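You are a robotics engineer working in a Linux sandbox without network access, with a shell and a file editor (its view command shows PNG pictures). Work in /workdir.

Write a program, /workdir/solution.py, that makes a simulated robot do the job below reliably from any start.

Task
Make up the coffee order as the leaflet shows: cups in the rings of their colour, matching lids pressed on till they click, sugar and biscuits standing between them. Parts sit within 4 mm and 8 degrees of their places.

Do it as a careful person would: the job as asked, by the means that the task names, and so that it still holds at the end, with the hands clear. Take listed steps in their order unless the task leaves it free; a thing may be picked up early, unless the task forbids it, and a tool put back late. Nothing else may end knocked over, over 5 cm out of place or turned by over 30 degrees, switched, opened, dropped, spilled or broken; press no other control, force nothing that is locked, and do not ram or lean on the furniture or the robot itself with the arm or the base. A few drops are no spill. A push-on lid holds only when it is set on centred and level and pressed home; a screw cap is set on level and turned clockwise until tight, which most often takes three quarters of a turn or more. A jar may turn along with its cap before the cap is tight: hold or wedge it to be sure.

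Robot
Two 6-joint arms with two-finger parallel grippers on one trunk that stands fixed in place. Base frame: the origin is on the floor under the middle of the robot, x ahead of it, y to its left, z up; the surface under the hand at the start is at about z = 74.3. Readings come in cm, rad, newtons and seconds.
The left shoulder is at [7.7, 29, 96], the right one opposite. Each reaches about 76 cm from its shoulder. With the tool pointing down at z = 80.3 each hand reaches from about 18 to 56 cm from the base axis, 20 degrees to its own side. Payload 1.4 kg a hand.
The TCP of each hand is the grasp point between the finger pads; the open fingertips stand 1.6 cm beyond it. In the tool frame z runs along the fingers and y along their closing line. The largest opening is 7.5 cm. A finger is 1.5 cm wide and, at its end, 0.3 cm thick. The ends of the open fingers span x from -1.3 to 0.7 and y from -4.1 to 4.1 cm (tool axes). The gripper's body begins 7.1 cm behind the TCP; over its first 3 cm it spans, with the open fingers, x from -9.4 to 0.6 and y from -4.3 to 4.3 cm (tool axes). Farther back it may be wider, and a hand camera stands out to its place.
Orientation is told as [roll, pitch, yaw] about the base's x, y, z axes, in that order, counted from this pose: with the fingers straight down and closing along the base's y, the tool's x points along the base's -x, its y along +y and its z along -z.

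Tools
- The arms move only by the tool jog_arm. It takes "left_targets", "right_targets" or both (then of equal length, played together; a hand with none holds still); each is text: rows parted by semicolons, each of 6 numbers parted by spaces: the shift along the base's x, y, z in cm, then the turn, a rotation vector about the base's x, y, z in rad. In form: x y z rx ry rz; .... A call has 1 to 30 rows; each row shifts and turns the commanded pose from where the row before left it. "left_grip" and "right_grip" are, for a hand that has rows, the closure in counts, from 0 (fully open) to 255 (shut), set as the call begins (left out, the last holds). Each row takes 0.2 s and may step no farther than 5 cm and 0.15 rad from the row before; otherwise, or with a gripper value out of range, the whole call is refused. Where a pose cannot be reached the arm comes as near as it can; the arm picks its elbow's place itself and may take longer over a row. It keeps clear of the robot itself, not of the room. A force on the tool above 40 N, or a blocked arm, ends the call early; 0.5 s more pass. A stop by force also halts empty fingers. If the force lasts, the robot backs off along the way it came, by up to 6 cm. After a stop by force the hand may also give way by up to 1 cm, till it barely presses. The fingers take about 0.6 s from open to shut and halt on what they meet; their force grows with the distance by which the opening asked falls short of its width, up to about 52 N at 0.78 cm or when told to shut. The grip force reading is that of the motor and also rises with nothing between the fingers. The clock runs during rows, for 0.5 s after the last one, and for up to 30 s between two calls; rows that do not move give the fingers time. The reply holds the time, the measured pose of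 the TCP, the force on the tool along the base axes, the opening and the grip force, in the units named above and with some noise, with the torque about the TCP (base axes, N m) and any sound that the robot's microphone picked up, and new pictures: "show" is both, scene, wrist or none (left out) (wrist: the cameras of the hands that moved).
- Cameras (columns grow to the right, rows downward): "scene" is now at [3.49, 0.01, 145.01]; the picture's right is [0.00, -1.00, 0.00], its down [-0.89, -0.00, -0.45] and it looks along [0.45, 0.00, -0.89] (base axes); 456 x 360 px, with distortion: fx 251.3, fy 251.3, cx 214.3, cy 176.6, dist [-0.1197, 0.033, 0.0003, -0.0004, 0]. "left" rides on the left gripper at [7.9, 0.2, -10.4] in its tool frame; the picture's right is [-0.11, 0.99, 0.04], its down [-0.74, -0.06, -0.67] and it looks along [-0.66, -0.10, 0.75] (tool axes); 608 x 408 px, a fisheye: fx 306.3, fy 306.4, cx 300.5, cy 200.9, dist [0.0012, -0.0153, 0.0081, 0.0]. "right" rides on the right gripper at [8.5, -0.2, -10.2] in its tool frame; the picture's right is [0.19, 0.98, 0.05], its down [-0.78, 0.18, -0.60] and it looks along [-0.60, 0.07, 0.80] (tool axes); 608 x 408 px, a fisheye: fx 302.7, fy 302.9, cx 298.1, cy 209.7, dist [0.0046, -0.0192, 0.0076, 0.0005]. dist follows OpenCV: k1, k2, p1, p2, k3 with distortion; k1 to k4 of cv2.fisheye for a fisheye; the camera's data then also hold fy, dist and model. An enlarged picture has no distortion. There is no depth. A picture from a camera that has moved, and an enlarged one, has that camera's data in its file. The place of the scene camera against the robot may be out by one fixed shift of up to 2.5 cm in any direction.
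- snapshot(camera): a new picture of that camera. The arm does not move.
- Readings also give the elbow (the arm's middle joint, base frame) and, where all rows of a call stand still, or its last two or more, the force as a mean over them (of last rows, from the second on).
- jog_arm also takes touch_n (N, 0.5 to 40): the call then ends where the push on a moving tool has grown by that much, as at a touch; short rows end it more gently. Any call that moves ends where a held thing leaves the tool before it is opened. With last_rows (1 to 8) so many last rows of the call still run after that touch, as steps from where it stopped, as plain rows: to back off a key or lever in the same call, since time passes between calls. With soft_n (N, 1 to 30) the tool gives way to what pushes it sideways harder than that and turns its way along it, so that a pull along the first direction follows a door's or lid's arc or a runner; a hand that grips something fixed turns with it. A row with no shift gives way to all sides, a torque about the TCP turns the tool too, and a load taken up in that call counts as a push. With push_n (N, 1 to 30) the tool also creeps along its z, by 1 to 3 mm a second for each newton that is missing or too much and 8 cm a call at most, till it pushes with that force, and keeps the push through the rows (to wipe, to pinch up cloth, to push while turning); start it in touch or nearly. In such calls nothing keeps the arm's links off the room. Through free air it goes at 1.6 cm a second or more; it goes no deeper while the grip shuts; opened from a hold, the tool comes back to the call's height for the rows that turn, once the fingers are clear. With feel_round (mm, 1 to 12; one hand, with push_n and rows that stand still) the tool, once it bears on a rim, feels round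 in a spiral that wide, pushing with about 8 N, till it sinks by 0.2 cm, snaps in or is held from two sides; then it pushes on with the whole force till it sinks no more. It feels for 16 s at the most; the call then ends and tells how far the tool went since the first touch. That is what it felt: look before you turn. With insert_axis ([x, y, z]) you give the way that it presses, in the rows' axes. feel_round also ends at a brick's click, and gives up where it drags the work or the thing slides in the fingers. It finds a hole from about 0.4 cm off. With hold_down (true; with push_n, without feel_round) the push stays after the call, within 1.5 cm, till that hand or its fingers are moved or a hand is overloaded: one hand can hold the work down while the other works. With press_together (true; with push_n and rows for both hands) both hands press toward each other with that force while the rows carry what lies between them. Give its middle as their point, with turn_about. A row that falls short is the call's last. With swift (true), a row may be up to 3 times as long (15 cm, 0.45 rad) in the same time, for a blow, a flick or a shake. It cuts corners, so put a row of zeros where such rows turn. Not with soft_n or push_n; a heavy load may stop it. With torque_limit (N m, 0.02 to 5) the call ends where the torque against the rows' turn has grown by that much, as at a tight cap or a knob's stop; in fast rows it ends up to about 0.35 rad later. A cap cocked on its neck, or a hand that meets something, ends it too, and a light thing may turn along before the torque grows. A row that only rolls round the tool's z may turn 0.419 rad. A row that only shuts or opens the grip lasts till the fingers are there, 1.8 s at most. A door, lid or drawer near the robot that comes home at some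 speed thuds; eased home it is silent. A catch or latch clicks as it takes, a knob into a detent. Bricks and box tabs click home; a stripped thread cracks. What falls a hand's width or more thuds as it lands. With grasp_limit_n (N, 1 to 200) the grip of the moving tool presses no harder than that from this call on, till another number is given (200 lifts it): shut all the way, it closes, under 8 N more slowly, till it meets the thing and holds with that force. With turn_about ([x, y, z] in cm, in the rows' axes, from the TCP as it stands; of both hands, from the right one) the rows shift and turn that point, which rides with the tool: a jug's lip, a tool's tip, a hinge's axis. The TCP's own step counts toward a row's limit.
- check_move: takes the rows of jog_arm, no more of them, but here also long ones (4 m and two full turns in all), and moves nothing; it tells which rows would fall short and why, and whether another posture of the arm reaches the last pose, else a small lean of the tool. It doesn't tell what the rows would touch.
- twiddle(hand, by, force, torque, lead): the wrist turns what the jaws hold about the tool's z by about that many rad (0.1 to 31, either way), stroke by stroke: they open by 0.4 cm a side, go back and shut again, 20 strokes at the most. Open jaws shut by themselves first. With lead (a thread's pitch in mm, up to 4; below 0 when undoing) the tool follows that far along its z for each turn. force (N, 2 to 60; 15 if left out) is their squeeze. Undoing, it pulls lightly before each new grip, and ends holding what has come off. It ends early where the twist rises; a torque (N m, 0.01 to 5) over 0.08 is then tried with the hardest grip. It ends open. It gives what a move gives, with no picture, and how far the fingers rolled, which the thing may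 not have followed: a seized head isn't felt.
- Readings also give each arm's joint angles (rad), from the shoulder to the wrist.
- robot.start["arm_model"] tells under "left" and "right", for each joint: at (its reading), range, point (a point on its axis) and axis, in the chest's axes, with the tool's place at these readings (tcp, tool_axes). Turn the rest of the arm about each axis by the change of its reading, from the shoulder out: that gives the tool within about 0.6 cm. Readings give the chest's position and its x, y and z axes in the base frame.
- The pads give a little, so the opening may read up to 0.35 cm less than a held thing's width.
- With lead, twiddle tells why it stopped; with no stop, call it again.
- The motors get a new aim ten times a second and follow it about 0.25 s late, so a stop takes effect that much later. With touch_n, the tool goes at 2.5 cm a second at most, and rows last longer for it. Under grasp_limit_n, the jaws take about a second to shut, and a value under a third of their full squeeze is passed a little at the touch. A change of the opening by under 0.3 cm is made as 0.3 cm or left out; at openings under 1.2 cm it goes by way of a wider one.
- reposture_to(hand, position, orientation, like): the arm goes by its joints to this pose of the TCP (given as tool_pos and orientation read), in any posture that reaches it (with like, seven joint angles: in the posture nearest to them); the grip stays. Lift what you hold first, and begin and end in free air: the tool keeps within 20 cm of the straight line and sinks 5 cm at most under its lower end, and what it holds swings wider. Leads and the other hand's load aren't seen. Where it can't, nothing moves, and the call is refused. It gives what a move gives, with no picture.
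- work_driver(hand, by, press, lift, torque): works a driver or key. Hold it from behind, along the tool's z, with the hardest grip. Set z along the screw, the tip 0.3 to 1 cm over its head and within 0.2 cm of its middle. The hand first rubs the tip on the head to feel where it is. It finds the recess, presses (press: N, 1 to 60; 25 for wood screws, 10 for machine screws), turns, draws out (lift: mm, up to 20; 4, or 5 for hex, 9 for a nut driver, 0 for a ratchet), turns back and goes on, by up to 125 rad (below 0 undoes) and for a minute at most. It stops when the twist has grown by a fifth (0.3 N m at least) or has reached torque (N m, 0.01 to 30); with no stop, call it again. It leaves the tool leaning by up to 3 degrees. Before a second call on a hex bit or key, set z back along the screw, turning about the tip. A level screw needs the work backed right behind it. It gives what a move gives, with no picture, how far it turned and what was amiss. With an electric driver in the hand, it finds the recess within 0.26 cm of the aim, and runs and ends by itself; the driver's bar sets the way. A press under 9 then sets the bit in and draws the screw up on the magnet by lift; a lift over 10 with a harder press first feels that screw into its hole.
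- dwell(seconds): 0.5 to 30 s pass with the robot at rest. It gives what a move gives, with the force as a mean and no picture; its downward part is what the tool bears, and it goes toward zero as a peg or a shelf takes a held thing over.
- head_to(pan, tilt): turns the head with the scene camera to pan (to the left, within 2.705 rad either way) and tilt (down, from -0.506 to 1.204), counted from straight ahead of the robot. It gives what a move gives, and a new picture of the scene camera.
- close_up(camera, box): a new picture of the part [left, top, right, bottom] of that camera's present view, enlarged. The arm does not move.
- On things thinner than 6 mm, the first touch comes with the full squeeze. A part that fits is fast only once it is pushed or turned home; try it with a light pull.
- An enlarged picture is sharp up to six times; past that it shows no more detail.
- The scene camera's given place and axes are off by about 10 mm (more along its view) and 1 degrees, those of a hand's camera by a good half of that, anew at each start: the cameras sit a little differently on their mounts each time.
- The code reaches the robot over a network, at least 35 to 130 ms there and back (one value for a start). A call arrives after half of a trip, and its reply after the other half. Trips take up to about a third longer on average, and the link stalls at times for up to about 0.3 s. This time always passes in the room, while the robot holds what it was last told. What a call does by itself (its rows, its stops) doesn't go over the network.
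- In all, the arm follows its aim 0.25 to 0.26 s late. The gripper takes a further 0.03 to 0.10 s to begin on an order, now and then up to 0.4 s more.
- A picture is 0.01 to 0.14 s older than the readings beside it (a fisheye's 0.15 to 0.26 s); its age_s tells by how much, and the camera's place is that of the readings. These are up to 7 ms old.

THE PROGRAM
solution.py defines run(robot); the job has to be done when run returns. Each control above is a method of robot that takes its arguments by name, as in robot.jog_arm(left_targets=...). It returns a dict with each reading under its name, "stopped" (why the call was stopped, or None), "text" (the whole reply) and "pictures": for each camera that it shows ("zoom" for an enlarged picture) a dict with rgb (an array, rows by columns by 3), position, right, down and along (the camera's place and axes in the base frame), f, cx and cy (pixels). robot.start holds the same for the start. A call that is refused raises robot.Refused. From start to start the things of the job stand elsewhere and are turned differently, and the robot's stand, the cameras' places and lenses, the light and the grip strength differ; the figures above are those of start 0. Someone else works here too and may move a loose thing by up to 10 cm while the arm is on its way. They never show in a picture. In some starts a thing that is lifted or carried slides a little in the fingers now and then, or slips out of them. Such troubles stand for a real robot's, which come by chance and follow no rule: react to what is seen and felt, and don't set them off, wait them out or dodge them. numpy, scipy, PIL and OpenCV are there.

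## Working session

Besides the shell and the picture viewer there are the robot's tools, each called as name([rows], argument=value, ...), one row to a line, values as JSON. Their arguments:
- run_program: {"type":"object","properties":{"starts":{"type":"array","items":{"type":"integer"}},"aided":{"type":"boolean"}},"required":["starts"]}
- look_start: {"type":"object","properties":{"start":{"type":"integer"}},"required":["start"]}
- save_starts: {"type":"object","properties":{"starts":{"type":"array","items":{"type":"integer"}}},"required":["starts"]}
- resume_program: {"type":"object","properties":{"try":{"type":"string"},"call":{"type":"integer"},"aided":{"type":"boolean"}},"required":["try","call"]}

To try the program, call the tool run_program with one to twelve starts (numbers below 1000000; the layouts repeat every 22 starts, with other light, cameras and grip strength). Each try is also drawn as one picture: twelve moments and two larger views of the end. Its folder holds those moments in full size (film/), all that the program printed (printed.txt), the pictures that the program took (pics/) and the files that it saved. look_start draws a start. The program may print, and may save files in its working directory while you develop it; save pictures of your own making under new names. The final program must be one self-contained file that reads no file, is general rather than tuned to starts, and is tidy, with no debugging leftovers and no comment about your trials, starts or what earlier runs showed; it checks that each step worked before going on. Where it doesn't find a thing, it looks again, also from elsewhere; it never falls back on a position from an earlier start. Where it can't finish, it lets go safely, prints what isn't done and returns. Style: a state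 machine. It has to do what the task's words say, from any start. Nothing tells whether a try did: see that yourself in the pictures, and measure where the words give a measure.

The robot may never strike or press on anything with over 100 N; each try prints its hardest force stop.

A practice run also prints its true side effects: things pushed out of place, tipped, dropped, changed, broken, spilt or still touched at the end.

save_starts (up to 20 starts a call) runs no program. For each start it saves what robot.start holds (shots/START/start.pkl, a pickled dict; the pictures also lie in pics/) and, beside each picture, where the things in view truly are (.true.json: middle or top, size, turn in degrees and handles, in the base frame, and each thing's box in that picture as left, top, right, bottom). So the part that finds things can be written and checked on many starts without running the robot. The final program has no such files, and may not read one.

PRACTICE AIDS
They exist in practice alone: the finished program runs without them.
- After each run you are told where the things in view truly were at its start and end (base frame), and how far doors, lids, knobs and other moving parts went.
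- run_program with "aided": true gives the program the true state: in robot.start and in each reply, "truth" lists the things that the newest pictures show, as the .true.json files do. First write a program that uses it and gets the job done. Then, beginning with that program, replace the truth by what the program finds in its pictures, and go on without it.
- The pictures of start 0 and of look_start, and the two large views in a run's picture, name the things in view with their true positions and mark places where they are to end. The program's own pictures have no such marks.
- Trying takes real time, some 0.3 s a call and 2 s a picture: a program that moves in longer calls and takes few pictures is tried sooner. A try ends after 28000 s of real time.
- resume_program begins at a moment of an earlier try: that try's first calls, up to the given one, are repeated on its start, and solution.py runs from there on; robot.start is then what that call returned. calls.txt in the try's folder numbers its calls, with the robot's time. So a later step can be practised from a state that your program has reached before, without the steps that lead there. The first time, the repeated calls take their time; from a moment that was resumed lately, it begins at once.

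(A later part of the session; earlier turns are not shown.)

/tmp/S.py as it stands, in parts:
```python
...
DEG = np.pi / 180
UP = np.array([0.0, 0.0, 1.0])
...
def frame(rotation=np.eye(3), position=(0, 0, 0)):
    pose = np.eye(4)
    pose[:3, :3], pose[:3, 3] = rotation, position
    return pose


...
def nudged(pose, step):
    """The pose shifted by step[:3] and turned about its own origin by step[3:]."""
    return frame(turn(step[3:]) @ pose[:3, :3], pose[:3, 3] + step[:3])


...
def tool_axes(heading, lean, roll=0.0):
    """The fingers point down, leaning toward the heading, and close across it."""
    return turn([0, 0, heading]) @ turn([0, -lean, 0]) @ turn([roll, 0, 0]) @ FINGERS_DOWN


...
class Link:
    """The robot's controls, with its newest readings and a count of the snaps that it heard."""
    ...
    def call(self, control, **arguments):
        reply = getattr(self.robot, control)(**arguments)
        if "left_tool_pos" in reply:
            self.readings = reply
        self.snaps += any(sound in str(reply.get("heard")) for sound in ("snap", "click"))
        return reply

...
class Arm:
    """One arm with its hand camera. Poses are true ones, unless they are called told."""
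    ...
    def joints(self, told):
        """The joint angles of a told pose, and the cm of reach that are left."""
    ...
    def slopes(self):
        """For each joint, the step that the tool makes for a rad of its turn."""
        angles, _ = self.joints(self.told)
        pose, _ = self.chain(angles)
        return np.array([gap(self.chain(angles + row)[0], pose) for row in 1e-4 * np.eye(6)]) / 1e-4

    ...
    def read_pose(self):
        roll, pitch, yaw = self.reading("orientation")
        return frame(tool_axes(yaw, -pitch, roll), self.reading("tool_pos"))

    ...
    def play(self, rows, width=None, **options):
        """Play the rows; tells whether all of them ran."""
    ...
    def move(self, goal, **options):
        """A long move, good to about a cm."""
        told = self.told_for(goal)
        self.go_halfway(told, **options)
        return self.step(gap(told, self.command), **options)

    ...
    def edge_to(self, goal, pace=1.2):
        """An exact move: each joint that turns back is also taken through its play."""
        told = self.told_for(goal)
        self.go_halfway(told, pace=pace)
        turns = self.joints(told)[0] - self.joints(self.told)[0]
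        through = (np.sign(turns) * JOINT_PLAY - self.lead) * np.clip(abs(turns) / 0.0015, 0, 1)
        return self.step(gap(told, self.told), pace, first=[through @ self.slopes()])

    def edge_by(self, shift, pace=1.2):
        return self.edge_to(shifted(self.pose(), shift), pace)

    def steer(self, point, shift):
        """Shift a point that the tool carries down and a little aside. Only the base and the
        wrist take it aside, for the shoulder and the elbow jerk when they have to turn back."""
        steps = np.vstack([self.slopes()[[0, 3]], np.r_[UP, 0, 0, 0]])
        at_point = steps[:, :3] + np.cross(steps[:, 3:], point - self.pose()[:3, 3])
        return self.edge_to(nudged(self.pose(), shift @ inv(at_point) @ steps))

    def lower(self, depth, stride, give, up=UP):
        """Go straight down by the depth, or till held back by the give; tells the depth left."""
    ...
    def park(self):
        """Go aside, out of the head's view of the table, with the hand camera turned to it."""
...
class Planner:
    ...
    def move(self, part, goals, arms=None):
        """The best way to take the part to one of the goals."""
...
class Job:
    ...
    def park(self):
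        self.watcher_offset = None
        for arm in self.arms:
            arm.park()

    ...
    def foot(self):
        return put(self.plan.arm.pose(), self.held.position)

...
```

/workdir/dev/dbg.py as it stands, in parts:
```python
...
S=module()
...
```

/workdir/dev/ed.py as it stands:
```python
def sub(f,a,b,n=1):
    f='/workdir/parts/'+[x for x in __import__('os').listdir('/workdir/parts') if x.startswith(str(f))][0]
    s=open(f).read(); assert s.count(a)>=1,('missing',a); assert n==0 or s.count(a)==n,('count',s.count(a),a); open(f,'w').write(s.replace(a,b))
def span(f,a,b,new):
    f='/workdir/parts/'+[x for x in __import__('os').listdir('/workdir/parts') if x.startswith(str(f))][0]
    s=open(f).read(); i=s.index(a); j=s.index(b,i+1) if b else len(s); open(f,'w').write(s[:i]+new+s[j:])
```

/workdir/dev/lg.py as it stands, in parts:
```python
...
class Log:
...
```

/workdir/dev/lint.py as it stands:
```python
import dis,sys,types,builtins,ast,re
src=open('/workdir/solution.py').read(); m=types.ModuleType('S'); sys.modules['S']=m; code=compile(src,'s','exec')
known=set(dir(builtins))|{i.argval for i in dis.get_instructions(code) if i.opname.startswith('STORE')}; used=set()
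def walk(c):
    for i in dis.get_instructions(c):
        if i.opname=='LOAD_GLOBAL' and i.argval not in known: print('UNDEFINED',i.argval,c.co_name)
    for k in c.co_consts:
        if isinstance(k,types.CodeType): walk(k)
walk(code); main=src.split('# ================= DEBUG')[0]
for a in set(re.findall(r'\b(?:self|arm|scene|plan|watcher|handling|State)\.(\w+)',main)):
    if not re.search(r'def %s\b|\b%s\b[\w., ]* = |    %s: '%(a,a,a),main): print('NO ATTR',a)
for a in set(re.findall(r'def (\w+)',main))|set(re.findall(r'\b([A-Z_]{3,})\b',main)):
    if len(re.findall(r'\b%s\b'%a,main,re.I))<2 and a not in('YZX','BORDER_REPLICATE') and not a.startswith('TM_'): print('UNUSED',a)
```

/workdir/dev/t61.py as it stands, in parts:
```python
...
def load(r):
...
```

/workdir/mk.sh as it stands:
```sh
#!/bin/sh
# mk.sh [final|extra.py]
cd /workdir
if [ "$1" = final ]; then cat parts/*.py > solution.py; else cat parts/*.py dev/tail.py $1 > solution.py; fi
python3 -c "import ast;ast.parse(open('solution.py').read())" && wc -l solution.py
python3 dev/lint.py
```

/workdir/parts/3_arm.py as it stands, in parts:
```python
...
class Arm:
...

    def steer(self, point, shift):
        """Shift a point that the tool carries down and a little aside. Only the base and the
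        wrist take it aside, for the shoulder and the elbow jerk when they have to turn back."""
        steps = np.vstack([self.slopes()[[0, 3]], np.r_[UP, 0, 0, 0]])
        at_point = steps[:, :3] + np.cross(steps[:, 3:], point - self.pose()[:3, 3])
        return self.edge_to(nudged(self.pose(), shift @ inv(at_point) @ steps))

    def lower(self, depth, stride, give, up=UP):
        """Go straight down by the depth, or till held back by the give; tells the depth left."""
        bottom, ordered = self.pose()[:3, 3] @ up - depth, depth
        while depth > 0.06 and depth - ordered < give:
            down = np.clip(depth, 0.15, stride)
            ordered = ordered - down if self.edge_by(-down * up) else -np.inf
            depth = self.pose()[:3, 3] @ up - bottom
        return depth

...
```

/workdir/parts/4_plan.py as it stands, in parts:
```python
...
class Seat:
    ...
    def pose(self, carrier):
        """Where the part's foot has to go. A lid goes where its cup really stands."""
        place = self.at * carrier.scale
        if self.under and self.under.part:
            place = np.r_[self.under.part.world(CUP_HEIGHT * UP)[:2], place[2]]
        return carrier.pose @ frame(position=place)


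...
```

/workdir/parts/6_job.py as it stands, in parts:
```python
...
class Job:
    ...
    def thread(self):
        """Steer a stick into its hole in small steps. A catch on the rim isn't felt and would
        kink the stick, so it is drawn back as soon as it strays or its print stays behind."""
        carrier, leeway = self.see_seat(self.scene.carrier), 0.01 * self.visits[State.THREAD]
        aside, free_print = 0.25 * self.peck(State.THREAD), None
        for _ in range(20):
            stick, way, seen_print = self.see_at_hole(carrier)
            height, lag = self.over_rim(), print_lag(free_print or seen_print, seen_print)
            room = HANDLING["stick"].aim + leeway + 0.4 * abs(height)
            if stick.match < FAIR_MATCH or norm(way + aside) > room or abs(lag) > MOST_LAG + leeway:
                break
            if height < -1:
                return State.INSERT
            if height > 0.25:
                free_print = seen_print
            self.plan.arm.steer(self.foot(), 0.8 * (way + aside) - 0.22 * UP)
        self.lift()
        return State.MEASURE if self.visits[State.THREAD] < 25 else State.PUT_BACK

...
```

```bash
cd /workdir/dev && export OMP_NUM_THREADS=1 && cat > t107.py <<'EOF'
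import pickle,numpy as np
seqs=pickle.load(open('/tmp/seqs.pkl','rb'))
D={k:[] for k in range(1,8)}
for r,k,c in seqs:
    c=[x for x in c if x[0]=='thread'][:8]
    if len(c)<3: continue
    L=np.array([x[2]-x[3] for x in c]); L-=L.mean(0)
    X=np.array([np.r_[-l@x[4],10*l[1:4].sum(),10*l[:4]] for l,x in zip(L,c)])
    for k in D: D[k]+=list(X[k:]-X[:-k]) if len(X)>k else []
for k in D: print(k,len(D[k]),np.std(D[k],0).round(3),np.mean(D[k],0).round(3))
for st,lo,hi in(('aim',.3,.9),('aim',.9,1.8),('aim',1.8,3),('insert',.4,.6),('thread',0,1)):
    d=[]
    for r,k,c in seqs:
        for i in range(2 if st!='aim' else 1,len(c)):
            if c[i][0]==st and lo<-c[i][1]<hi and (i>1 or lo>1.7): d.append(-((c[i][2]-c[i][3])-(c[i-1][2]-c[i-1][3]))@c[i][4])
    print(st,lo,hi,len(d),np.std(d,0).round(3),np.mean(d,0).round(3))
EOF
python3 t107.py
```

```text
1 199 [0.084 0.061 0.093 0.036 0.013 0.025 0.04  0.048] [-0.006  0.005 -0.006 -0.001 -0.001  0.001 -0.003  0.001]
2 167 [0.108 0.096 0.106 0.047 0.02  0.03  0.051 0.064] [-0.005  0.011 -0.003  0.002 -0.002  0.004 -0.008  0.006]
3 135 [0.1   0.115 0.113 0.045 0.023 0.031 0.058 0.069] [-0.003  0.011  0.006  0.006 -0.002  0.008 -0.012  0.01 ]
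4 103 [0.104 0.129 0.124 0.047 0.025 0.032 0.055 0.067] [-0.008  0.013  0.007  0.006 -0.002  0.011 -0.015  0.011]
5 71 [0.112 0.14  0.119 0.048 0.027 0.032 0.053 0.062] [-0.006  0.017  0.011  0.006 -0.003  0.011 -0.014  0.009]
6 40 [0.105 0.136 0.101 0.046 0.026 0.028 0.05  0.064] [-0.002  0.028  0.021  0.008 -0.006  0.013 -0.013  0.007]
7 16 [0.13  0.119 0.115 0.048 0.025 0.025 0.05  0.06 ] [ 0.007  0.028 -0.001  0.008 -0.006  0.006 -0.011  0.013]
aim 0.3 0.9 32 [0.07  0.088 0.078] [-0.007 -0.012 -0.004]
aim 0.9 1.8 20 [0.06  0.123 0.109] [-0.009 -0.005 -0.046]
aim 1.8 3 25 [0.137 0.071 0.224] [ 0.068 -0.045  0.158]
insert 0.4 0.6 28 [0.071 0.04  0.081] [-0.01  -0.004  0.013]
thread 0 1 282 [0.082 0.063 0.093] [-0.004  0.001 -0.004]
```

```bash
cd /workdir && cat > dev/x8.py <<'EOF'

# ---- practice only: scatter of small steps
def run(robot):
    link = Link(robot); out = []
    for name in ("left", "right"):
        arm = Arm(link, name)
        for stride, n, rest, dwell in ((.2, 1, 0, 0), (.2, 1, 0, 1), (.2, 1, 1, 0), (.2, 1, 3, 0), (.1, 1, 0, 0), (.4, 1, 0, 0), (.2, 4, 0, 0), (0, 1, 0, 0), (0, 4, 0, 0)):
            arm.move(frame(tool_axes(-0.5 * arm.side, 25 * DEG), (42, 14 * arm.side, 102)))
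            arm.edge_by(-2 * UP); arm.edge_by(-1 * UP); rec = []
            for i in range(24):
                arm.play([np.r_[0, 0, -stride / n, 0, 0, 0]] * n + [np.zeros(6)] * rest)
                p = arm.read_pose(); q = p
                if dwell:
                    link.call("dwell", seconds=1.5); q = arm.read_pose()
                else: time.sleep(0.0)
                rec.append((arm.command, p, q, link.readings["t"]))
            out.append((name, stride, n, rest, dwell, rec))
        arm.park()
    pickle.dump(out, open("steps.pkl", "wb"))
EOF
./mk.sh dev/x8.py
```

```text
2265 solution.py
NO ATTR mean
UNUSED INTER_LINEAR
UNUSED MORPH_OPEN
UNUSED ZYZ
UNUSED MORPH_CLOSE
```

run_program(starts=[12,16], aided=true)

```text
start 12: the program crashed; ended at 0 s after 0 calls; force stops 0; side effects: none; picture: runs/029_start12/film.png
truly, at the start (base frame, cm): cup carrier middle [40.5, 2.5, 76.0], turned 57.0 degrees; black piccolo cup middle [30.6, 23.6, 77.5], turned -98.0 degrees; black piccolo cup middle [45.7, 20.4, 77.5], turned -109.0 degrees; white piccolo cup middle [36.3, -20.7, 77.5], turned -114.0 degrees; white piccolo cup middle [46.9, -24.1, 77.5], turned -80.0 degrees; wrapped biscuit middle [61.5, 25.6, 78.6], turned 83.0 degrees; sugar stick middle [62.2, 31.5, 78.8]; wrapped biscuit middle [58.0, -25.8, 78.6], turned 83.0 degrees; sugar stick middle [57.2, -31.7, 78.8]; black piccolo lid middle [35.7, 35.4, 75.3], turned -106.0 degrees; black piccolo lid middle [51.7, 31.6, 75.3], turned -46.0 degrees; white piccolo lid middle [29.1, -33.9, 75.3], turned 36.0 degrees; white piccolo lid middle [47.9, -36.8, 75.3], turned 47.0 degrees; sugar caddy middle [57.6, -28.5, 75.8], turned -97.0 degrees
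truly, at the end (base frame, cm): cup carrier middle [40.5, 2.5, 76.0], turned 57.0 degrees; black piccolo cup middle [30.6, 23.6, 77.5], turned -98.0 degrees; black piccolo cup middle [45.7, 20.4, 77.5], turned -109.0 degrees; white piccolo cup middle [36.3, -20.7, 77.5], turned -114.0 degrees; white piccolo cup middle [46.9, -24.1, 77.5], turned -80.0 degrees; wrapped biscuit middle [61.5, 25.6, 78.6], turned 83.0 degrees; sugar stick middle [62.2, 31.5, 78.8]; wrapped biscuit middle [58.0, -25.8, 78.6], turned 83.0 degrees; sugar stick middle [57.2, -31.7, 78.8]; black piccolo lid middle [35.7, 35.4, 75.3], turned -106.0 degrees; black piccolo lid middle [51.7, 31.6, 75.3], turned -46.0 degrees; white piccolo lid middle [29.1, -33.9, 75.3], turned 36.0 degrees; white piccolo lid middle [47.9, -36.8, 75.3], turned 47.0 degrees; sugar caddy middle [57.6, -28.5, 75.8], turned -97.0 degrees
Traceback (most recent call last):
  File "solution.py", line 2252, in run
    arm = Arm(link, name)
  File "solution.py", line 842, in __init__
    self.lens = View(link.readings["pictures"][name])
                ~~~~^^^^^^^^^^^^^^^^^^^^^^^^^^^^^^^^^
  File "solution.py", line 2208, in _view_init
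    _vi(s, p); s.n = len(_VIEWS); _VIEWS[s.n] = (_R[0].n, dict(p, rgb=cv2.imencode(".jpg", np.asarray(p["rgb"], np.uint8), [cv2.IMWRITE_JPEG_QUALITY, 97, cv2.IMWRITE_JPEG_SAMPLING_FACTOR, cv2.IMWRITE_JPEG_SAMPLING_FACTOR_444])[1].tobytes()))
                                                 ^^^^^^^
AttributeError: 'NoneType' object has no attribute 'n'

start 16: the program crashed; ended at 0 s after 0 calls; force stops 0; side effects: none; picture: runs/029_start16/film.png
truly, at the start (base frame, cm): cup carrier middle [42.4, 4.1, 75.8], turned -7.0 degrees; black piccolo cup middle [36.7, 21.8, 77.5], turned 67.0 degrees; black piccolo cup middle [49.0, 22.2, 77.5], turned -57.0 degrees; white piccolo cup middle [35.9, -16.9, 77.5], turned -133.0 degrees; white piccolo cup middle [47.5, -19.0, 77.5], turned 152.0 degrees; wrapped biscuit middle [59.0, 24.2, 78.7], turned 89.0 degrees; sugar stick middle [59.1, 30.6, 78.8]; wrapped biscuit middle [58.1, -16.5, 78.7], turned 78.0 degrees; sugar stick middle [56.7, -22.7, 78.8]; black piccolo lid middle [34.0, 33.6, 75.1], turned -91.0 degrees; black piccolo lid middle [44.9, 37.1, 75.1], turned -42.0 degrees; white piccolo lid middle [36.5, -33.2, 75.1], turned 85.0 degrees; white piccolo lid middle [47.8, -37.7, 75.1], turned 74.0 degrees; sugar caddy middle [57.5, -19.4, 75.6], turned -102.0 degrees; sugar caddy middle [59.1, 27.2, 75.6], turned -91.0 degrees
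truly, at the end (base frame, cm): cup carrier middle [42.4, 4.1, 75.8], turned -7.0 degrees; black piccolo cup middle [36.7, 21.8, 77.5], turned 67.0 degrees; black piccolo cup middle [49.0, 22.2, 77.5], turned -57.0 degrees; white piccolo cup middle [35.9, -16.9, 77.5], turned -133.0 degrees; white piccolo cup middle [47.5, -19.0, 77.5], turned 152.0 degrees; wrapped biscuit middle [59.0, 24.2, 78.7], turned 89.0 degrees; sugar stick middle [59.1, 30.6, 78.8]; wrapped biscuit middle [58.1, -16.5, 78.7], turned 78.0 degrees; sugar stick middle [56.7, -22.7, 78.8]; black piccolo lid middle [34.0, 33.6, 75.1], turned -91.0 degrees; black piccolo lid middle [44.9, 37.1, 75.1], turned -42.0 degrees; white piccolo lid middle [36.5, -33.2, 75.1], turned 85.0 degrees; white piccolo lid middle [47.8, -37.7, 75.1], turned 74.0 degrees; sugar caddy middle [57.5, -19.4, 75.6], turned -102.0 degrees; sugar caddy middle [59.1, 27.2, 75.6], turned -91.0 degrees
Traceback (most recent call last):
  File "solution.py", line 2252, in run
    arm = Arm(link, name)
  File "solution.py", line 842, in __init__
    self.lens = View(link.readings["pictures"][name])
                ~~~~^^^^^^^^^^^^^^^^^^^^^^^^^^^^^^^^^
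  File "solution.py", line 2208, in _view_init
    _vi(s, p); s.n = len(_VIEWS); _VIEWS[s.n] = (_R[0].n, dict(p, rgb=cv2.imencode(".jpg", np.asarray(p["rgb"], np.uint8), [cv2.IMWRITE_JPEG_QUALITY, 97, cv2.IMWRITE_JPEG_SAMPLING_FACTOR, cv2.IMWRITE_JPEG_SAMPLING_FACTOR_444])[1].tobytes()))
                                                 ^^^^^^^
AttributeError: 'NoneType' object has no attribute 'n'
```

```bash
cd /workdir && sed -i 's/    link = Link(robot); out = \[\]/    _R[0] = _Robot(robot); link = Link(robot); out = []/' dev/x8.py && ./mk.sh dev/x8.py | head -1
```

```text
2265 solution.pyException ignored on flushing sys.stdout:
BrokenPipeError: [Errno 32] Broken pipe
```

run_program(starts=[12], aided=true)

```text
start 12: the program crashed; ended at 313 s after 268 calls; force stops 0; side effects: none; picture: runs/030_start12/film.png
truly, at the start (base frame, cm): cup carrier middle [40.5, 2.5, 76.0], turned 57.0 degrees; black piccolo cup middle [30.6, 23.6, 77.5], turned -98.0 degrees; black piccolo cup middle [45.7, 20.4, 77.5], turned -109.0 degrees; white piccolo cup middle [36.3, -20.7, 77.5], turned -114.0 degrees; white piccolo cup middle [46.9, -24.1, 77.5], turned -80.0 degrees; wrapped biscuit middle [61.5, 25.6, 78.6], turned 83.0 degrees; sugar stick middle [62.2, 31.5, 78.8]; wrapped biscuit middle [58.0, -25.8, 78.6], turned 83.0 degrees; sugar stick middle [57.2, -31.7, 78.8]; black piccolo lid middle [35.7, 35.4, 75.3], turned -106.0 degrees; black piccolo lid middle [51.7, 31.6, 75.3], turned -46.0 degrees; white piccolo lid middle [29.1, -33.9, 75.3], turned 36.0 degrees; white piccolo lid middle [47.9, -36.8, 75.3], turned 47.0 degrees; sugar caddy middle [57.6, -28.5, 75.8], turned -97.0 degrees
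truly, at the end (base frame, cm): cup carrier middle [40.5, 2.5, 76.0], turned 57.0 degrees; black piccolo cup middle [30.6, 23.6, 77.5], turned -98.0 degrees; black piccolo cup middle [45.7, 20.4, 77.5], turned -109.0 degrees; white piccolo cup middle [36.3, -20.7, 77.5], turned -114.0 degrees; white piccolo cup middle [46.9, -24.1, 77.5], turned -80.0 degrees; wrapped biscuit middle [61.5, 25.6, 78.6], turned 83.0 degrees; sugar stick middle [62.2, 31.5, 78.8]; wrapped biscuit middle [58.0, -25.8, 78.6], turned 83.0 degrees; sugar stick middle [57.2, -31.7, 78.8]; black piccolo lid middle [35.7, 35.4, 75.3], turned -106.0 degrees; black piccolo lid middle [51.7, 31.6, 75.3], turned -46.0 degrees; white piccolo lid middle [29.1, -33.9, 75.3], turned 36.0 degrees; white piccolo lid middle [47.9, -36.8, 75.3], turned 47.0 degrees; sugar caddy middle [57.6, -28.5, 75.8], turned -97.0 degrees
Traceback (most recent call last):
  File "solution.py", line 2252, in run
    arm = Arm(link, name)
  File "solution.py", line 842, in __init__
    self.lens = View(link.readings["pictures"][name])
                     ~~~~~~~~~~~~~~~~~~~~~~~~~^^^^^^
KeyError: 'right'
```

```bash
cd /workdir && sed -i 's/for name in ("left", "right"):/for arm in [Arm(link, name) for name in ("left", "right")]:/; s/        arm = Arm(link, name)/        name = arm.name/' dev/x8.py && ./mk.sh dev/x8.py >/dev/null; tail -22 solution.py
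```

```text
    _LOG.append(("hole", _R[0].n, s.over_rim(), r[1].copy(), r[0].match, s.plan.arm.pose(), s.foot() - s.plan.goal[:3, 3], s.visits[State.THREAD], s.watcher_offset is not None))
    return r
Job.see_at_hole = _see_at_hole

# ---- practice only: scatter of small steps
def run(robot):
    _R[0] = _Robot(robot); link = Link(robot); out = []
    for arm in [Arm(link, name) for name in ("left", "right")]:
        name = arm.name
        for stride, n, rest, dwell in ((.2, 1, 0, 0), (.2, 1, 0, 1), (.2, 1, 1, 0), (.2, 1, 3, 0), (.1, 1, 0, 0), (.4, 1, 0, 0), (.2, 4, 0, 0), (0, 1, 0, 0), (0, 4, 0, 0)):
            arm.move(frame(tool_axes(-0.5 * arm.side, 25 * DEG), (42, 14 * arm.side, 102)))
            arm.edge_by(-2 * UP); arm.edge_by(-1 * UP); rec = []
            for i in range(24):
                arm.play([np.r_[0, 0, -stride / n, 0, 0, 0]] * n + [np.zeros(6)] * rest)
                p = arm.read_pose(); q = p
                if dwell:
                    link.call("dwell", seconds=1.5); q = arm.read_pose()
                else: time.sleep(0.0)
                rec.append((arm.command, p, q, link.readings["t"]))
            out.append((name, stride, n, rest, dwell, rec))
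        arm.park()
    pickle.dump(out, open("steps.pkl", "wb"))
```

run_program(starts=[12], aided=true)

```text
start 12: the program ran to its end; ended at 624 s after 536 calls; force stops 0; side effects: none; picture: runs/031_start12/film.png
truly, at the start (base frame, cm): cup carrier middle [40.5, 2.5, 76.0], turned 57.0 degrees; black piccolo cup middle [30.6, 23.6, 77.5], turned -98.0 degrees; black piccolo cup middle [45.7, 20.4, 77.5], turned -109.0 degrees; white piccolo cup middle [36.3, -20.7, 77.5], turned -114.0 degrees; white piccolo cup middle [46.9, -24.1, 77.5], turned -80.0 degrees; wrapped biscuit middle [61.5, 25.6, 78.6], turned 83.0 degrees; sugar stick middle [62.2, 31.5, 78.8]; wrapped biscuit middle [58.0, -25.8, 78.6], turned 83.0 degrees; sugar stick middle [57.2, -31.7, 78.8]; black piccolo lid middle [35.7, 35.4, 75.3], turned -106.0 degrees; black piccolo lid middle [51.7, 31.6, 75.3], turned -46.0 degrees; white piccolo lid middle [29.1, -33.9, 75.3], turned 36.0 degrees; white piccolo lid middle [47.9, -36.8, 75.3], turned 47.0 degrees; sugar caddy middle [57.6, -28.5, 75.8], turned -97.0 degrees
truly, at the end (base frame, cm): cup carrier middle [40.5, 2.5, 76.0], turned 57.0 degrees; black piccolo cup middle [30.6, 23.6, 77.5], turned -98.0 degrees; black piccolo cup middle [45.7, 20.4, 77.5], turned -109.0 degrees; white piccolo cup middle [36.3, -20.7, 77.5], turned -114.0 degrees; white piccolo cup middle [46.9, -24.1, 77.5], turned -80.0 degrees; wrapped biscuit middle [61.5, 25.6, 78.6], turned 83.0 degrees; sugar stick middle [62.2, 31.5, 78.8]; wrapped biscuit middle [58.0, -25.8, 78.6], turned 83.0 degrees; sugar stick middle [57.2, -31.7, 78.8]; black piccolo lid middle [35.7, 35.4, 75.3], turned -106.0 degrees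; black piccolo lid middle [51.7, 31.6, 75.3], turned -46.0 degrees; white piccolo lid middle [29.1, -33.9, 75.3], turned 36.0 degrees; white piccolo lid middle [47.9, -36.8, 75.3], turned 47.0 degrees
```

```bash
cd /workdir/dev && export OMP_NUM_THREADS=1 && cat > t108.py <<'EOF'
import pickle,numpy as np,sys
np.set_printoptions(linewidth=200,suppress=True)
for name,stride,n,rest,dwell,rec in pickle.load(open('/workdir/runs/031_start12/steps.pkl','rb')):
    s=1 if name=='left' else -1; a=np.arctan2(-16*s,36); R=np.array([[np.cos(a),np.sin(a),0],[-np.sin(a),np.cos(a),0],[0,0,1]])
    L=np.array([R@(q[:3,3]-c[:3,3]) for c,p,q,t in rec]); E=np.array([R@(q[:3,3]-p[:3,3]) for c,p,q,t in rec])
    print(name[0],stride,n,rest,dwell,'dt%.2f'%np.diff([r[3] for r in rec]).mean(),*[(100*np.std(L[k:]-L[:-k],0)).round(1) for k in(1,2,4)],(100*E.std(0)).round(1) if dwell else '',(100*E.mean(0)).round(1) if dwell else '')
    if len(sys.argv)>1: print('    ',(100*(L[:,0]-L[:,0].mean())).round().astype(int))
EOF
python3 t108.py v
```

```text
l 0.2 1 0 0 dt0.76 [5.7 3.1 8.3] [5.2 4.5 8.1] [4.3 4.4 5.9]  
     [-1 -1  2  0  4 -1  4  5 -2  3 -4  2  5  3 -7 -4  1  3 -7  2 -4  2 -6  0]
l 0.2 1 0 1 dt2.81 [5.7 2.9 8.3] [3.9 2.4 7.2] [4.3 2.2 8. ] [1.  1.7 1.7] [-0.1 -0.2  0.1]
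     [ 6 -3  0  3  7 -3  1 -2  1  0 -6  1 -5 -2 -2 -3  4 -1  6 -4  2 -2  4 -3]
l 0.2 1 1 0 dt0.97 [6.4 3.5 8.2] [6.2 3.6 9.8] [6.3 4.  9.3]  
     [-6 -2  3 -3 -2 -1 -2  8  1 -2 -5  0  8  2 -1 -2  0 -5 10 -4  6  2 -3 -3]
l 0.2 1 3 0 dt1.37 [5.3 2.4 8.1] [5.3 3.5 7.2] [5.9 4.4 6.9]  
     [  0   3   0  -4   0  -2   2   2  -3   0  -4   1   7   0   2  -2   2   8  -2   5   0  -6 -10   0]
l 0.1 1 0 0 dt0.77 [5.1 5.2 6.8] [4.6 4.7 8.5] [4.7 4.6 7.6]  
     [-2  4 -1 -2  5  1 -4  4  0  6  2 -2  2 -3 -2 -3  3 -6  4 -1 -3 -4  1  2]
l 0.4 1 0 0 dt0.77 [4.3 2.8 6. ] [4.3 3.2 7.7] [4.6 4.2 8.9]  
     [ -5  -1 -10  -1  -5  -5  -3   0  -5   0   4   4   0   7   6   6  -2  -1  -2   1   4   2   3   0]
l 0.2 4 0 0 dt1.37 [4.  5.1 6.2] [4.1 4.8 7.7] [6.1 6.2 9.1]  
     [ 0 -5 -4  0  0  6  4  7  0  0 -5 -3  0 -3  3 -3  4  4  0  3 -3 -3  0  0]
l 0 1 0 0 dt0.77 [0. 0. 0.] [0. 0. 0.] [0. 0. 0.]  
     [0 0 0 0 0 0 0 0 0 0 0 0 0 0 0 0 0 0 0 0 0 0 0 0]
l 0 4 0 0 dt1.36 [0. 0. 0.] [0. 0. 0.] [0. 0. 0.]  
     [0 0 0 0 0 0 0 0 0 0 0 0 0 0 0 0 0 0 0 0 0 0 0 0]
r 0.2 1 0 0 dt0.76 [3.6 4.2 7.3] [4.7 4.2 8.8] [ 5.5  4.3 10.2]  
     [-7 -3  3  4  2 -1  5  0  2  2  7  6  9  1  0 -4 -5 -2 -4 -4 -7 -3 -1  1]
r 0.2 1 0 1 dt2.81 [4.4 2.2 7.4] [5.  2.4 7. ] [5.2 2.4 7.6] [1.2 3.3 2.3] [-0.5  0.6 -1. ]
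     [-8 -2 -3 -7  3 -1 -4  1 -1  4  1  0  7  5  2 -4  1  4  4  4 -1 -3  0 -1]
r 0.2 1 1 0 dt0.97 [5.2 4.3 7.2] [5.9 4.9 9.6] [ 5.6  5.  13.4]  
     [ 3  6  3 -2  3 -3 -4  4  1 -3 -9  0  0 -5  6  2 -3  2  0 -4  0  5  0 -1]
r 0.2 1 3 0 dt1.36 [4.5 3.  6.6] [4.6 3.5 7.6] [5.1 4.2 8.5]  
     [-7  0 -4  2 -4 -4  2  1  3  4  3  3  0 -4  5  6 -2  3 -1 -3  3 -2 -4 -1]
r 0.1 1 0 0 dt0.76 [3.7 5.5 6.2] [4.3 5.1 7. ] [5.1 6.1 7.7]  
     [-1 -1  3 -2 -3  1 -7 -9 -7 -4 -6 -6 -1 -1  4 -3 -1  3  7  7  8  4  8  5]
r 0.4 1 0 0 dt0.76 [4.9 5.9 7.4] [4.7 5.6 8.9] [ 5.   6.9 12.1]  
     [-3 -2 -9 -2 -3 -1  3 -2  0  6  4 -5  5 -1  3 -3  5  6  2  3  2  1 -6 -4]
r 0.2 4 0 0 dt1.36 [5.1 5.7 8.8] [4.3 5.4 8.1] [4.8 6.6 9.1]  
     [-2 -1 -2 -1 -1  0  5 -2  0 -3 -1 -3 -7  5 -5  1 -4  6  1  5  8  5 -2  0]
r 0 1 0 0 dt0.77 [0. 0. 0.] [0. 0. 0.] [0. 0. 0.]  
     [0 0 0 0 0 0 0 0 0 0 0 0 0 0 0 0 0 0 0 0 0 0 0 0]
r 0 4 0 0 dt1.37 [0. 0. 0.] [0. 0. 0.] [0. 0. 0.]  
     [0 0 0 0 0 0 0 0 0 0 0 0 0 0 0 0 0 0 0 0 0 0 0 0]
```

```bash
cd /workdir/dev && export OMP_NUM_THREADS=1 && cat > t109.py <<'EOF'
from lg import *
np.set_printoptions(linewidth=200,suppress=True)
g=Log('28:12'); 
class F: pass
R=F(); R.start=g.start
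A=[]
for name,stride,n,rest,dwell,rec in pickle.load(open('/workdir/runs/031_start12/steps.pkl','rb')):
    if not stride: continue
    a=S.Arm(S.Link(R),name)
    L=1e3*np.array([a.joints(c)[0]-a.joints(q)[0] for c,p,q,t in rec]); W=1e3*np.diff([a.joints(c)[0] for c,p,q,t in rec],axis=0)
    rad=L[:,1:4]@[17,37,29]/10
    print(name[0],stride,n,rest,dwell,W.mean(0)[1:4].round(1),*[(np.std(L[k:]-L[:-k],0)[:4]).round(1) for k in(1,2,4)],[np.std(rad[k:]-rad[:-k]).round(1) for k in(1,2,4)])
    A+=list(np.diff(L,axis=0))
    if rest==3:
        for j in(1,2,3): print('     ',(L[:,j]-L[:,j].mean()).round(1))
print(np.corrcoef(np.array(A).T).round(2))
EOF
python3 t109.py
```

```text
l 0.2 1 0 0 [ 0.4  7.4 -7.9] [1.  1.1 3.4 2.3] [1.4 1.2 3.5 2.4] [1.5 1.6 2.1 1.7] [np.float64(8.3), np.float64(7.6), np.float64(6.3)]
l 0.2 1 0 1 [ 0.4  7.4 -7.9] [0.8 1.4 3.5 2.1] [0.6 1.4 3.5 2.6] [0.5 1.5 3.1 2.6] [np.float64(8.3), np.float64(6.1), np.float64(6.9)]
l 0.2 1 1 0 [ 0.4  7.4 -7.9] [1.  1.2 3.3 2.3] [1.2 1.3 3.5 2.6] [1.2 1.4 3.6 2.9] [np.float64(9.0), np.float64(9.4), np.float64(8.9)]
l 0.2 1 3 0 [ 0.4  7.4 -7.9] [0.7 1.1 3.1 2.1] [1.  1.4 2.9 2.6] [1.3 1.4 3.3 3. ] [np.float64(7.7), np.float64(7.3), np.float64(7.9)]
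      [-4.6 -5.8 -4.6 -3.  -2.9 -2.  -3.6 -2.6 -1.8 -1.  -1.4 -2.3 -0.7  0.3 -0.6 -0.9  1.4  3.   4.5  4.   4.2  6.5  6.3  7.6]
      [-0.7 -0.   0.9 -3.4  1.4 -0.9  2.7  0.4 -1.4  3.1 -0.4  0.9  1.8  0.7  3.8  2.   2.1  2.3 -5.5 -0.9 -0.3 -3.1 -4.  -1.3]
      [ 0.4  1.  -1.1  1.6 -1.4 -0.1 -2.   0.3  0.4 -2.9 -1.  -0.4  1.2 -0.7 -2.9 -2.9 -1.1  0.9  5.2  3.2  0.4  0.9 -0.   1. ]
l 0.1 1 0 0 [ 0.   3.9 -4. ] [1.7 1.3 3.  1.8] [1.4 1.2 2.9 2. ] [1.5 1.  2.6 1.9] [np.float64(7.2), np.float64(7.3), np.float64(6.8)]
l 0.4 1 0 0 [  2.3  13.2 -15.5] [0.8 1.7 2.8 3. ] [0.9 2.1 3.5 3. ] [1.2 2.4 3.8 3.1] [np.float64(5.5), np.float64(5.6), np.float64(6.5)]
l 0.2 4 0 0 [ 0.4  7.4 -7.9] [1.5 1.  2.4 2.3] [1.5 1.2 3.  2.5] [1.9 1.3 3.8 2.6] [np.float64(5.8), np.float64(6.4), np.float64(9.1)]
r 0.2 1 0 0 [ 0.4  7.4 -7.9] [1.3 1.1 2.8 2.4] [1.3 1.2 2.9 2.5] [1.5 1.6 3.6 2.5] [np.float64(5.3), np.float64(7.0), np.float64(8.1)]
r 0.2 1 0 1 [ 0.4  7.4 -7.9] [0.6 0.8 3.1 2.5] [0.7 0.9 3.  2.5] [0.8 1.4 3.5 2.6] [np.float64(6.4), np.float64(7.0), np.float64(6.9)]
r 0.2 1 1 0 [ 0.4  7.4 -7.9] [1.2 1.2 3.2 2.5] [1.3 1.5 3.4 2.7] [1.4 2.  4.3 3.7] [np.float64(7.0), np.float64(8.4), np.float64(8.8)]
r 0.2 1 3 0 [ 0.4  7.4 -7.9] [1.  1.2 3.3 3. ] [1.  1.3 3.7 3.4] [1.2 1.6 3.3 3. ] [np.float64(6.4), np.float64(6.4), np.float64(6.7)]
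      [-2.1 -1.  -1.6 -3.6 -3.4 -1.5 -1.9 -3.  -3.  -1.8 -2.9 -1.3 -2.  -0.5  0.1 -0.2  1.1  1.2  2.9  4.   3.6  5.7  4.4  6.7]
      [-1.  -1.  -4.1  4.3  2.6 -1.8 -0.2  2.8  1.8  0.2  2.5 -1.2 -1.4 -5.   0.1  1.7 -0.2  2.8 -0.2 -0.2  2.1  0.7  0.8 -5.8]
      [-1.8  1.3  2.8 -3.5 -4.1  0.4  1.5 -2.5 -0.5  1.8 -1.3  2.8  1.8  3.7  2.1  0.8 -0.5 -1.7 -0.5 -1.4 -1.4 -2.1 -3.   5.4]
r 0.1 1 0 0 [ 0.   3.9 -4. ] [1.6 1.2 3.  2.7] [1.6 1.6 4.  3.3] [1.9 1.6 4.  3.2] [np.float64(5.2), np.float64(5.6), np.float64(6.7)]
r 0.4 1 0 0 [  2.3  13.2 -15.5] [1.9 1.7 3.5 2.7] [1.7 1.6 3.6 2.8] [2.  2.  3.9 2.7] [np.float64(6.0), np.float64(6.5), np.float64(8.4)]
r 0.2 4 0 0 [ 0.4  7.4 -7.9] [1.7 1.1 3.4 2.2] [1.6 1.3 2.7 2.1] [1.8 1.6 3.3 2.2] [np.float64(7.7), np.float64(6.9), np.float64(7.7)]
[[ 1.    0.07 -0.09  0.06 -0.65  0.51]
 [ 0.07  1.   -0.54  0.47 -0.12  0.09]
 [-0.09 -0.54  1.   -0.78  0.05 -0.05]
 [ 0.06  0.47 -0.78  1.   -0.09  0.08]
 [-0.65 -0.12  0.05 -0.09  1.   -0.71]
 [ 0.51  0.09 -0.05  0.08 -0.71  1.  ]]
```

```bash
cd /workdir/dev && python3 - <<'EOF'
from ed import *
span(3,'    def steer(self','    def lower(self','''    def steer(self, point, way, down):
        """Step down, and take a point that the tool carries part of a level way. The shoulder and
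        the elbow jerk when they turn back, so the base does that, which has play to take up, and
        the wrist, gently, so that the scatter of the steps averages out."""
        steps = np.vstack([self.slopes()[[0, 3]], np.r_[UP, 0, 0, 0]])
        at_point = steps[:, :3] + np.cross(steps[:, 3:], point - self.pose()[:3, 3])
        base, wrist, _ = way @ inv(at_point)
        return self.edge_to(nudged(self.pose(), (0.8 * base, 0.35 * wrist, -down) @ steps))

''')
sub(6,"self.plan.arm.steer(self.foot(), 0.8 * (way + aside) - 0.22 * UP)","self.plan.arm.steer(self.foot(), way + aside, down=0.22)")
EOF
cd .. && ./mk.sh && cat parts/4_plan.py
```

```text
2248 solution.py
NO ATTR mean
UNUSED MORPH_OPEN
UNUSED ZYZ
UNUSED INTER_LINEAR
UNUSED MORPH_CLOSE
# ---------------------------------------------------------------- planning

@dataclass(frozen=True)
class Handling:
    """How a kind of part is taken and put in; lengths are at scale 1."""
    play: float     # how much wider than the part the fingers open
    squeeze: float  # N
    sway: float     # degrees by which the part may tilt in the grip
    slide: float    # how far it may slide in the grip and still be held
    aim: float      # how nearly it has to be over its seat before it is lowered
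    depth: float    # how far it sinks into its seat


@dataclass(frozen=True)
class Hold:
    """Where the fingers can take a kind of part; lengths are at scale 1."""
    height: float            # of the fingertips over the part's foot
    width: float             # of the part between them
    bite: tuple              # the point of the tool through which the part's axis passes
    leans: range             # of the tool from that axis, in degrees
    turn: tuple = (0, 0, 0)  # of all this about the part's middle


WELL_DEPTH = CARRIER_TOP - CARRIER_FLOOR
HANDLING = {
    "cup": Handling(2.0, 12, 0.5, 2.4, 0.2, WELL_DEPTH),
    "lid": Handling(0.95, 12, 0.5, 1.2, 0.1, 0.45),
    "stick": Handling(1.5, 1, 4, 3.0, 0.05, WELL_DEPTH),
    "biscuit": Handling(1.5, 8, 2, 3.0, 0.1, WELL_DEPTH),
}
DEEP, SHALLOW = (-0.1, 0, 0.4), (0, 0, 1.35)
CROSSWISE, UPTURNED = (0, 0, np.pi / 2), (np.pi, 0, 0)
FROM_THE_END, FROM_ALL_ROUND = range(-30, 55, 6), range(-138, 139, 6)
# A part that stands is taken by the first hold; the others are for one that has fallen.
HOLDS = {
    "cup": [Hold(4.1, 6.03, DEEP, FROM_ALL_ROUND), Hold(4.1, 5.0, DEEP, FROM_THE_END, UPTURNED)],
    "lid": [Hold(LID_SHOULDER + 0.25, 2 * DOME_RADIUS, (0.25, 0, FINGERTIP), FROM_THE_END),
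            Hold(0.55, 2 * LID_RADIUS, (0, 0, 1.0), range(-60, 91, 6), UPTURNED)],
    "stick": [Hold(5.0, 2 * STICK_RADIUS, bite, FROM_ALL_ROUND) for bite in (DEEP, SHALLOW)],
    "biscuit": [Hold(4.1, 2 * BISCUIT_HALF[0], DEEP, FROM_ALL_ROUND, CROSSWISE),
                Hold(4.1, 2 * BISCUIT_HALF[0], SHALLOW, FROM_ALL_ROUND, CROSSWISE),
                Hold(1.5, 2 * BISCUIT_HALF[0], SHALLOW, FROM_ALL_ROUND, CROSSWISE),
                Hold(4.1, 2 * BISCUIT_HALF[1], SHALLOW, FROM_ALL_ROUND)],
}
LEANS = (20, 15, 25, 10, 30, 34, 38, 42, 46, 50, 54, 0, -6, -12, -18)
TRAVEL_HEIGHT = 9.4
HANDOVER = np.array([38.0, 0.0, 22.0])
HAND_POINTS = np.vstack([HAND_CAMERA + 1.2 * lattice((-1, 0, 1), (-1, 0, 1), (-1, 0, 1)),
                         lattice((1, 3, 5, 7), (-1, 1), (-11,)),
                         lattice((-9.4, -4.4, 0.6), (-6.5, -3, 0, 3, 6.5), (-6.5,))])
FINGER_ENDS = lattice(FINGER[0][1:3], (0,), (FINGERTIP,))


class Grip:
    """A hold on a part at one lean, with the tool's pose in the part's axes."""

    def __init__(self, part, hold, lean, merit):
        axes, middle = tool_axes(0, lean * DEG), part.scale * SHAPES[part.name].middle
        tips = np.r_[(axes @ hold.bite)[:2], (FINGER_ENDS @ axes[2]).min()]
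        from_middle = hold.height * part.scale * UP - tips - middle
        self.tool = frame(turn(hold.turn), middle) @ frame(axes, from_middle)
        self.merit = merit
        self.width = hold.width * part.scale
        self.opening = min(OPENING, self.width + HANDLING[part.kind].play)
        sides = np.array([1, -1])
        self.points = np.vstack([
            *(lattice(np.linspace(back, front, 4), sides * (self.opening / 2 + thickness), (z,))
              for z, back, front, thickness in FINGER), HAND_POINTS])

    def hand(self, tool):
        """Points of the open hand that need room; the fingertips need less of it below them."""
        return put(tool, self.points) + 0.4 * UP * (self.points[:, 2:] == FINGERTIP)


def grips_on(part):
    """The grips on the part as it is now, the best first."""
    if part.stands():
        choices, span = [(HOLDS[part.kind][0], lean) for lean in LEANS], 25
    else:
        choices, span = [(hold, lean) for hold in HOLDS[part.kind] for lean in hold.leans], 80
    grips = [Grip(part, hold, lean, 2 - abs(lean - LEANS[0]) / span) for hold, lean in choices]
    return sorted(grips, key=lambda grip: -grip.merit)


@dataclass(eq=False)
class Seat:
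    """Where a part belongs, and the part once it is there; both in the carrier's axes."""
    name: str
    at: np.ndarray
    under: "Seat" = None
    part: Thing = None

    @property
    def kind(self):
        return self.name.split()[-1]

    def is_ready(self):
        return not self.part and (not self.under or self.under.part)

    def pose(self, carrier):
        """Where the part's foot has to go. A lid goes where its cup really stands."""
        place = self.at * carrier.scale
        if self.under and self.under.part:
            place = np.r_[self.under.part.world(CUP_HEIGHT * UP)[:2], place[2]]
        return carrier.pose @ frame(position=place)


def seats_of_the_order():
    """All seats, in the order of the leaflet's steps."""
    sides, to_lid = (1, -1), (CUP_HEIGHT - HANDLING["lid"].depth) * UP
    cups = [Seat(f"{colour} cup", np.r_[np.multiply(RING_AT, (end, side)), CARRIER_FLOOR])
            for side in sides for end, colour in ((1, "white"), (-1, "black"))]
    lids = [Seat(cup.name.replace("cup", "lid"), cup.at + to_lid, cup) for cup in cups]
    return cups + lids + [Seat(name, np.array([0, side * y, CARRIER_FLOOR]))
                          for name, y in (("sugar stick", HOLE_AT), ("biscuit", SLOT_AT))
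                          for side in sides]


@dataclass
class Plan:
    """An arm takes the part with the tool at grasp and leaves it at goal with the tool at release.

    A plan works if its merit is above 0. With no seat, the goal is a spot on the table, or one
    in the air where the other hand takes the part over.
    """
    merit: float = -np.inf
    arm: Arm = None
    part: Thing = None
    grip: Grip = None
    grasp: np.ndarray = None
    goal: np.ndarray = None
    release: np.ndarray = None
    seat: Seat = None
    hands_over: bool = False

    def way_up(self):
        """From where the fingers come to the part."""
        return UP if self.part.stands() else -self.grasp[:3, 2]


def best_of(plans):
    return max(plans, key=lambda plan: plan.merit, default=Plan())


class Planner:
    """Chooses the arm, the grip and the stances of the hand among the things as they stand."""

    def __init__(self, arms, carrier, things):
        self.arms, self.carrier, self.things = arms, carrier, things
        self.table = carrier.position[2]

    def raised(self, tool, hang):
        """The tool's pose once what hangs so far below it is up at the height of travel."""
        height = self.table + TRAVEL_HEIGHT * self.carrier.scale + hang
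        return shifted(tool, max(0.0, height - tool[2, 3]) * UP)

    def onward(self, part, stop, goals):
        """The best move of the part once it has been taken to the stop."""
        there = replace(part, pose=stop)
        return self.with_swap(part, there).move(there, goals)

    def with_swap(self, old, new):
        return Planner(self.arms, self.carrier,
                       [new if thing is old else thing for thing in self.things])

    def stance(self, plan, pose, least):
        """The merit, if over the least, and the tool's pose of the best turn of the plan's grip
        about the part when that is at this pose."""
        arm, grip, foot = plan.arm, plan.grip, pose[:3, 3]
        across = bearing(foot - arm.shoulder) + 90 * DEG
        obstacles = [thing for thing in self.things if thing is not plan.part
                     and norm((thing.position - foot)[:2]) > 1 and thing.distance(foot) < 20]
        twists = ((0, np.pi) if plan.part.kind == "biscuit"
                  else bearing(pose[2]) + np.arange(0, 360, 12) * DEG)
        tools = [pose @ upright((0, 0, 0), twist) @ grip.tool for twist in twists]
        strains = [0.5 * abs(wrapped(bearing(tool[:, 1]) - across)) + 0.5 * abs(tool[2, 1])
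                   for tool in tools]
        best = (-np.inf, None)
        for i in np.argsort(strains):
            tool, hand, bar = tools[i], grip.hand(tools[i]), max(least, best[0])
            merit = min(2 - strains[i], arm.trust(tool), 3 * (hand[:, 2].min() - self.table - 0.3))
            for place in (self.raised(tool, norm(grip.tool[:3, 3])), tool):
                if merit > bar:
                    merit = min(merit, arm.slack(place) - 0.4)
            for thing in obstacles:
                if merit > bar and thing.top() > hand[:, 2].min() - 1.2:
                    merit = min(merit, 1.5 * (thing.distance(hand).min() - 0.3))
            if merit > bar:
                best = (merit, tool)
        return min(plan.merit, best[0]), best[1]

    def deliver(self, plan, goals, least=-1.0):
        """The plan completed by the best of the goals, if that has more than the least merit."""
        best = Plan()
        for goal in goals:
            if plan.merit > max(least, best.merit):
                merit, release = self.stance(plan, goal, max(least, best.merit))
                best = best_of([best, replace(plan, merit=merit, goal=goal, release=release)])
        return best

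    def move(self, part, goals, arms=None):
        """The best way to take the part to one of the goals."""
        best = Plan(-1.0)
        for grip, arm in itertools.product(grips_on(part), arms or self.arms):
            if grip.merit > best.merit:
                plan = Plan(grip.merit, arm, part, grip)
                plan.merit, plan.grasp = self.stance(plan, part.pose, best.merit)
                best = best_of([best, self.deliver(plan, goals, best.merit)])
        return best

    def rests(self, part, axes=np.eye(3)):
        """Poses of the part with these axes, turned every way, on free spots of the table."""
        nearest = min(thing.position[0] for thing in self.things if thing.kind != "stand")
        spots = lattice(np.arange(np.clip(nearest, 30, 44), 50, 5), np.arange(-30, 31, 5),
                        (self.table,))
        for thing in self.things:
            if thing is not part:
                spots = spots[thing.distance(spots + UP) > 5.5]
        sample = part.centred(np.zeros(3), axes)
        count = 8 if not sample.stands() else 4 if part.kind == "biscuit" else 1
        return [upright(spot - sample.bottom() * UP, 45 * DEG * i) @ sample.pose
                for spot in spots for i in range(count)]

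    def way_out(self, plan):
        """The plan changed so that the part is stood on the table, or else left where it was."""
        plan = replace(plan, seat=None, hands_over=False)
        return best_of([replace(plan, merit=0, goal=plan.part.pose, release=plan.grasp),
                        self.deliver(replace(plan, merit=2), self.rests(plan.part))])

    def relay(self, part, stops, goals_from):
        """The best move to one of the stops from which the part can go on to a goal."""
        return self.move(part, [stop for stop in stops
                                if self.onward(part, stop, goals_from(stop)).merit > 0.5])

    def stand_up(self, part):
        """The first of the moves that stand a fallen part on the table."""
        plan, tilt = self.move(part, self.rests(part)), tilt_of(part.pose)
        if plan.merit > 0.2:
            return plan
        if part.kind == "lid" or tilt > 120 * DEG:
            poses = [frame(turn([arm.side * 90 * DEG, 0, 0]), HANDOVER + self.table * UP)
                     for arm in self.arms]
            offer = best_of(self.move(part, [pose], [arm]) for pose, arm in zip(poses, self.arms))
            return best_of([plan, replace(offer, hands_over=True)])
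        hinge = unit(np.cross(UP, part.pose[:3, 2]))
        lying = turn((RESTING_TILTS[part.kind][1] * DEG - tilt) * hinge) @ part.pose[:3, :3]
        return best_of([plan, self.relay(part, self.rests(part, lying), lambda stop: [
            upright((*stop[:2, 3], self.table), yaw * DEG) for yaw in (0, 90)])])

    def first_move(self, parts, seats):
        """The move of one of these like parts that also leaves a good move for the other."""
        if not parts[0].stands():
            return self.stand_up(parts[0])
        ranked, goals = [], [seat.pose(self.carrier) for seat in seats]
        for part, (seat, goal) in itertools.product(parts, zip(seats, goals)):
            plan = replace(self.move(part, [goal]), seat=seat)
            later = [self.with_swap(part, replace(part, pose=goal)).move(other, [place]).merit
                     for other, place in itertools.product(parts, goals)
                     if plan.merit > 0 and other is not part and place is not goal]
            merits = np.minimum([plan.merit, *later], 1.0)
            rank = merits.min() + 0.1 * (plan.merit + merits[1:].sum())
            ranked.append((plan.merit > 0, rank, plan))
        plan = max(ranked, key=lambda entry: entry[:2])[2]
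        if plan.merit > (0 if parts[0].kind in SLIM else 0.3):
            return plan
        relays = [self.relay(part, self.rests(part), lambda _: goals) for part in parts]
        return best_of([plan, *relays])
```

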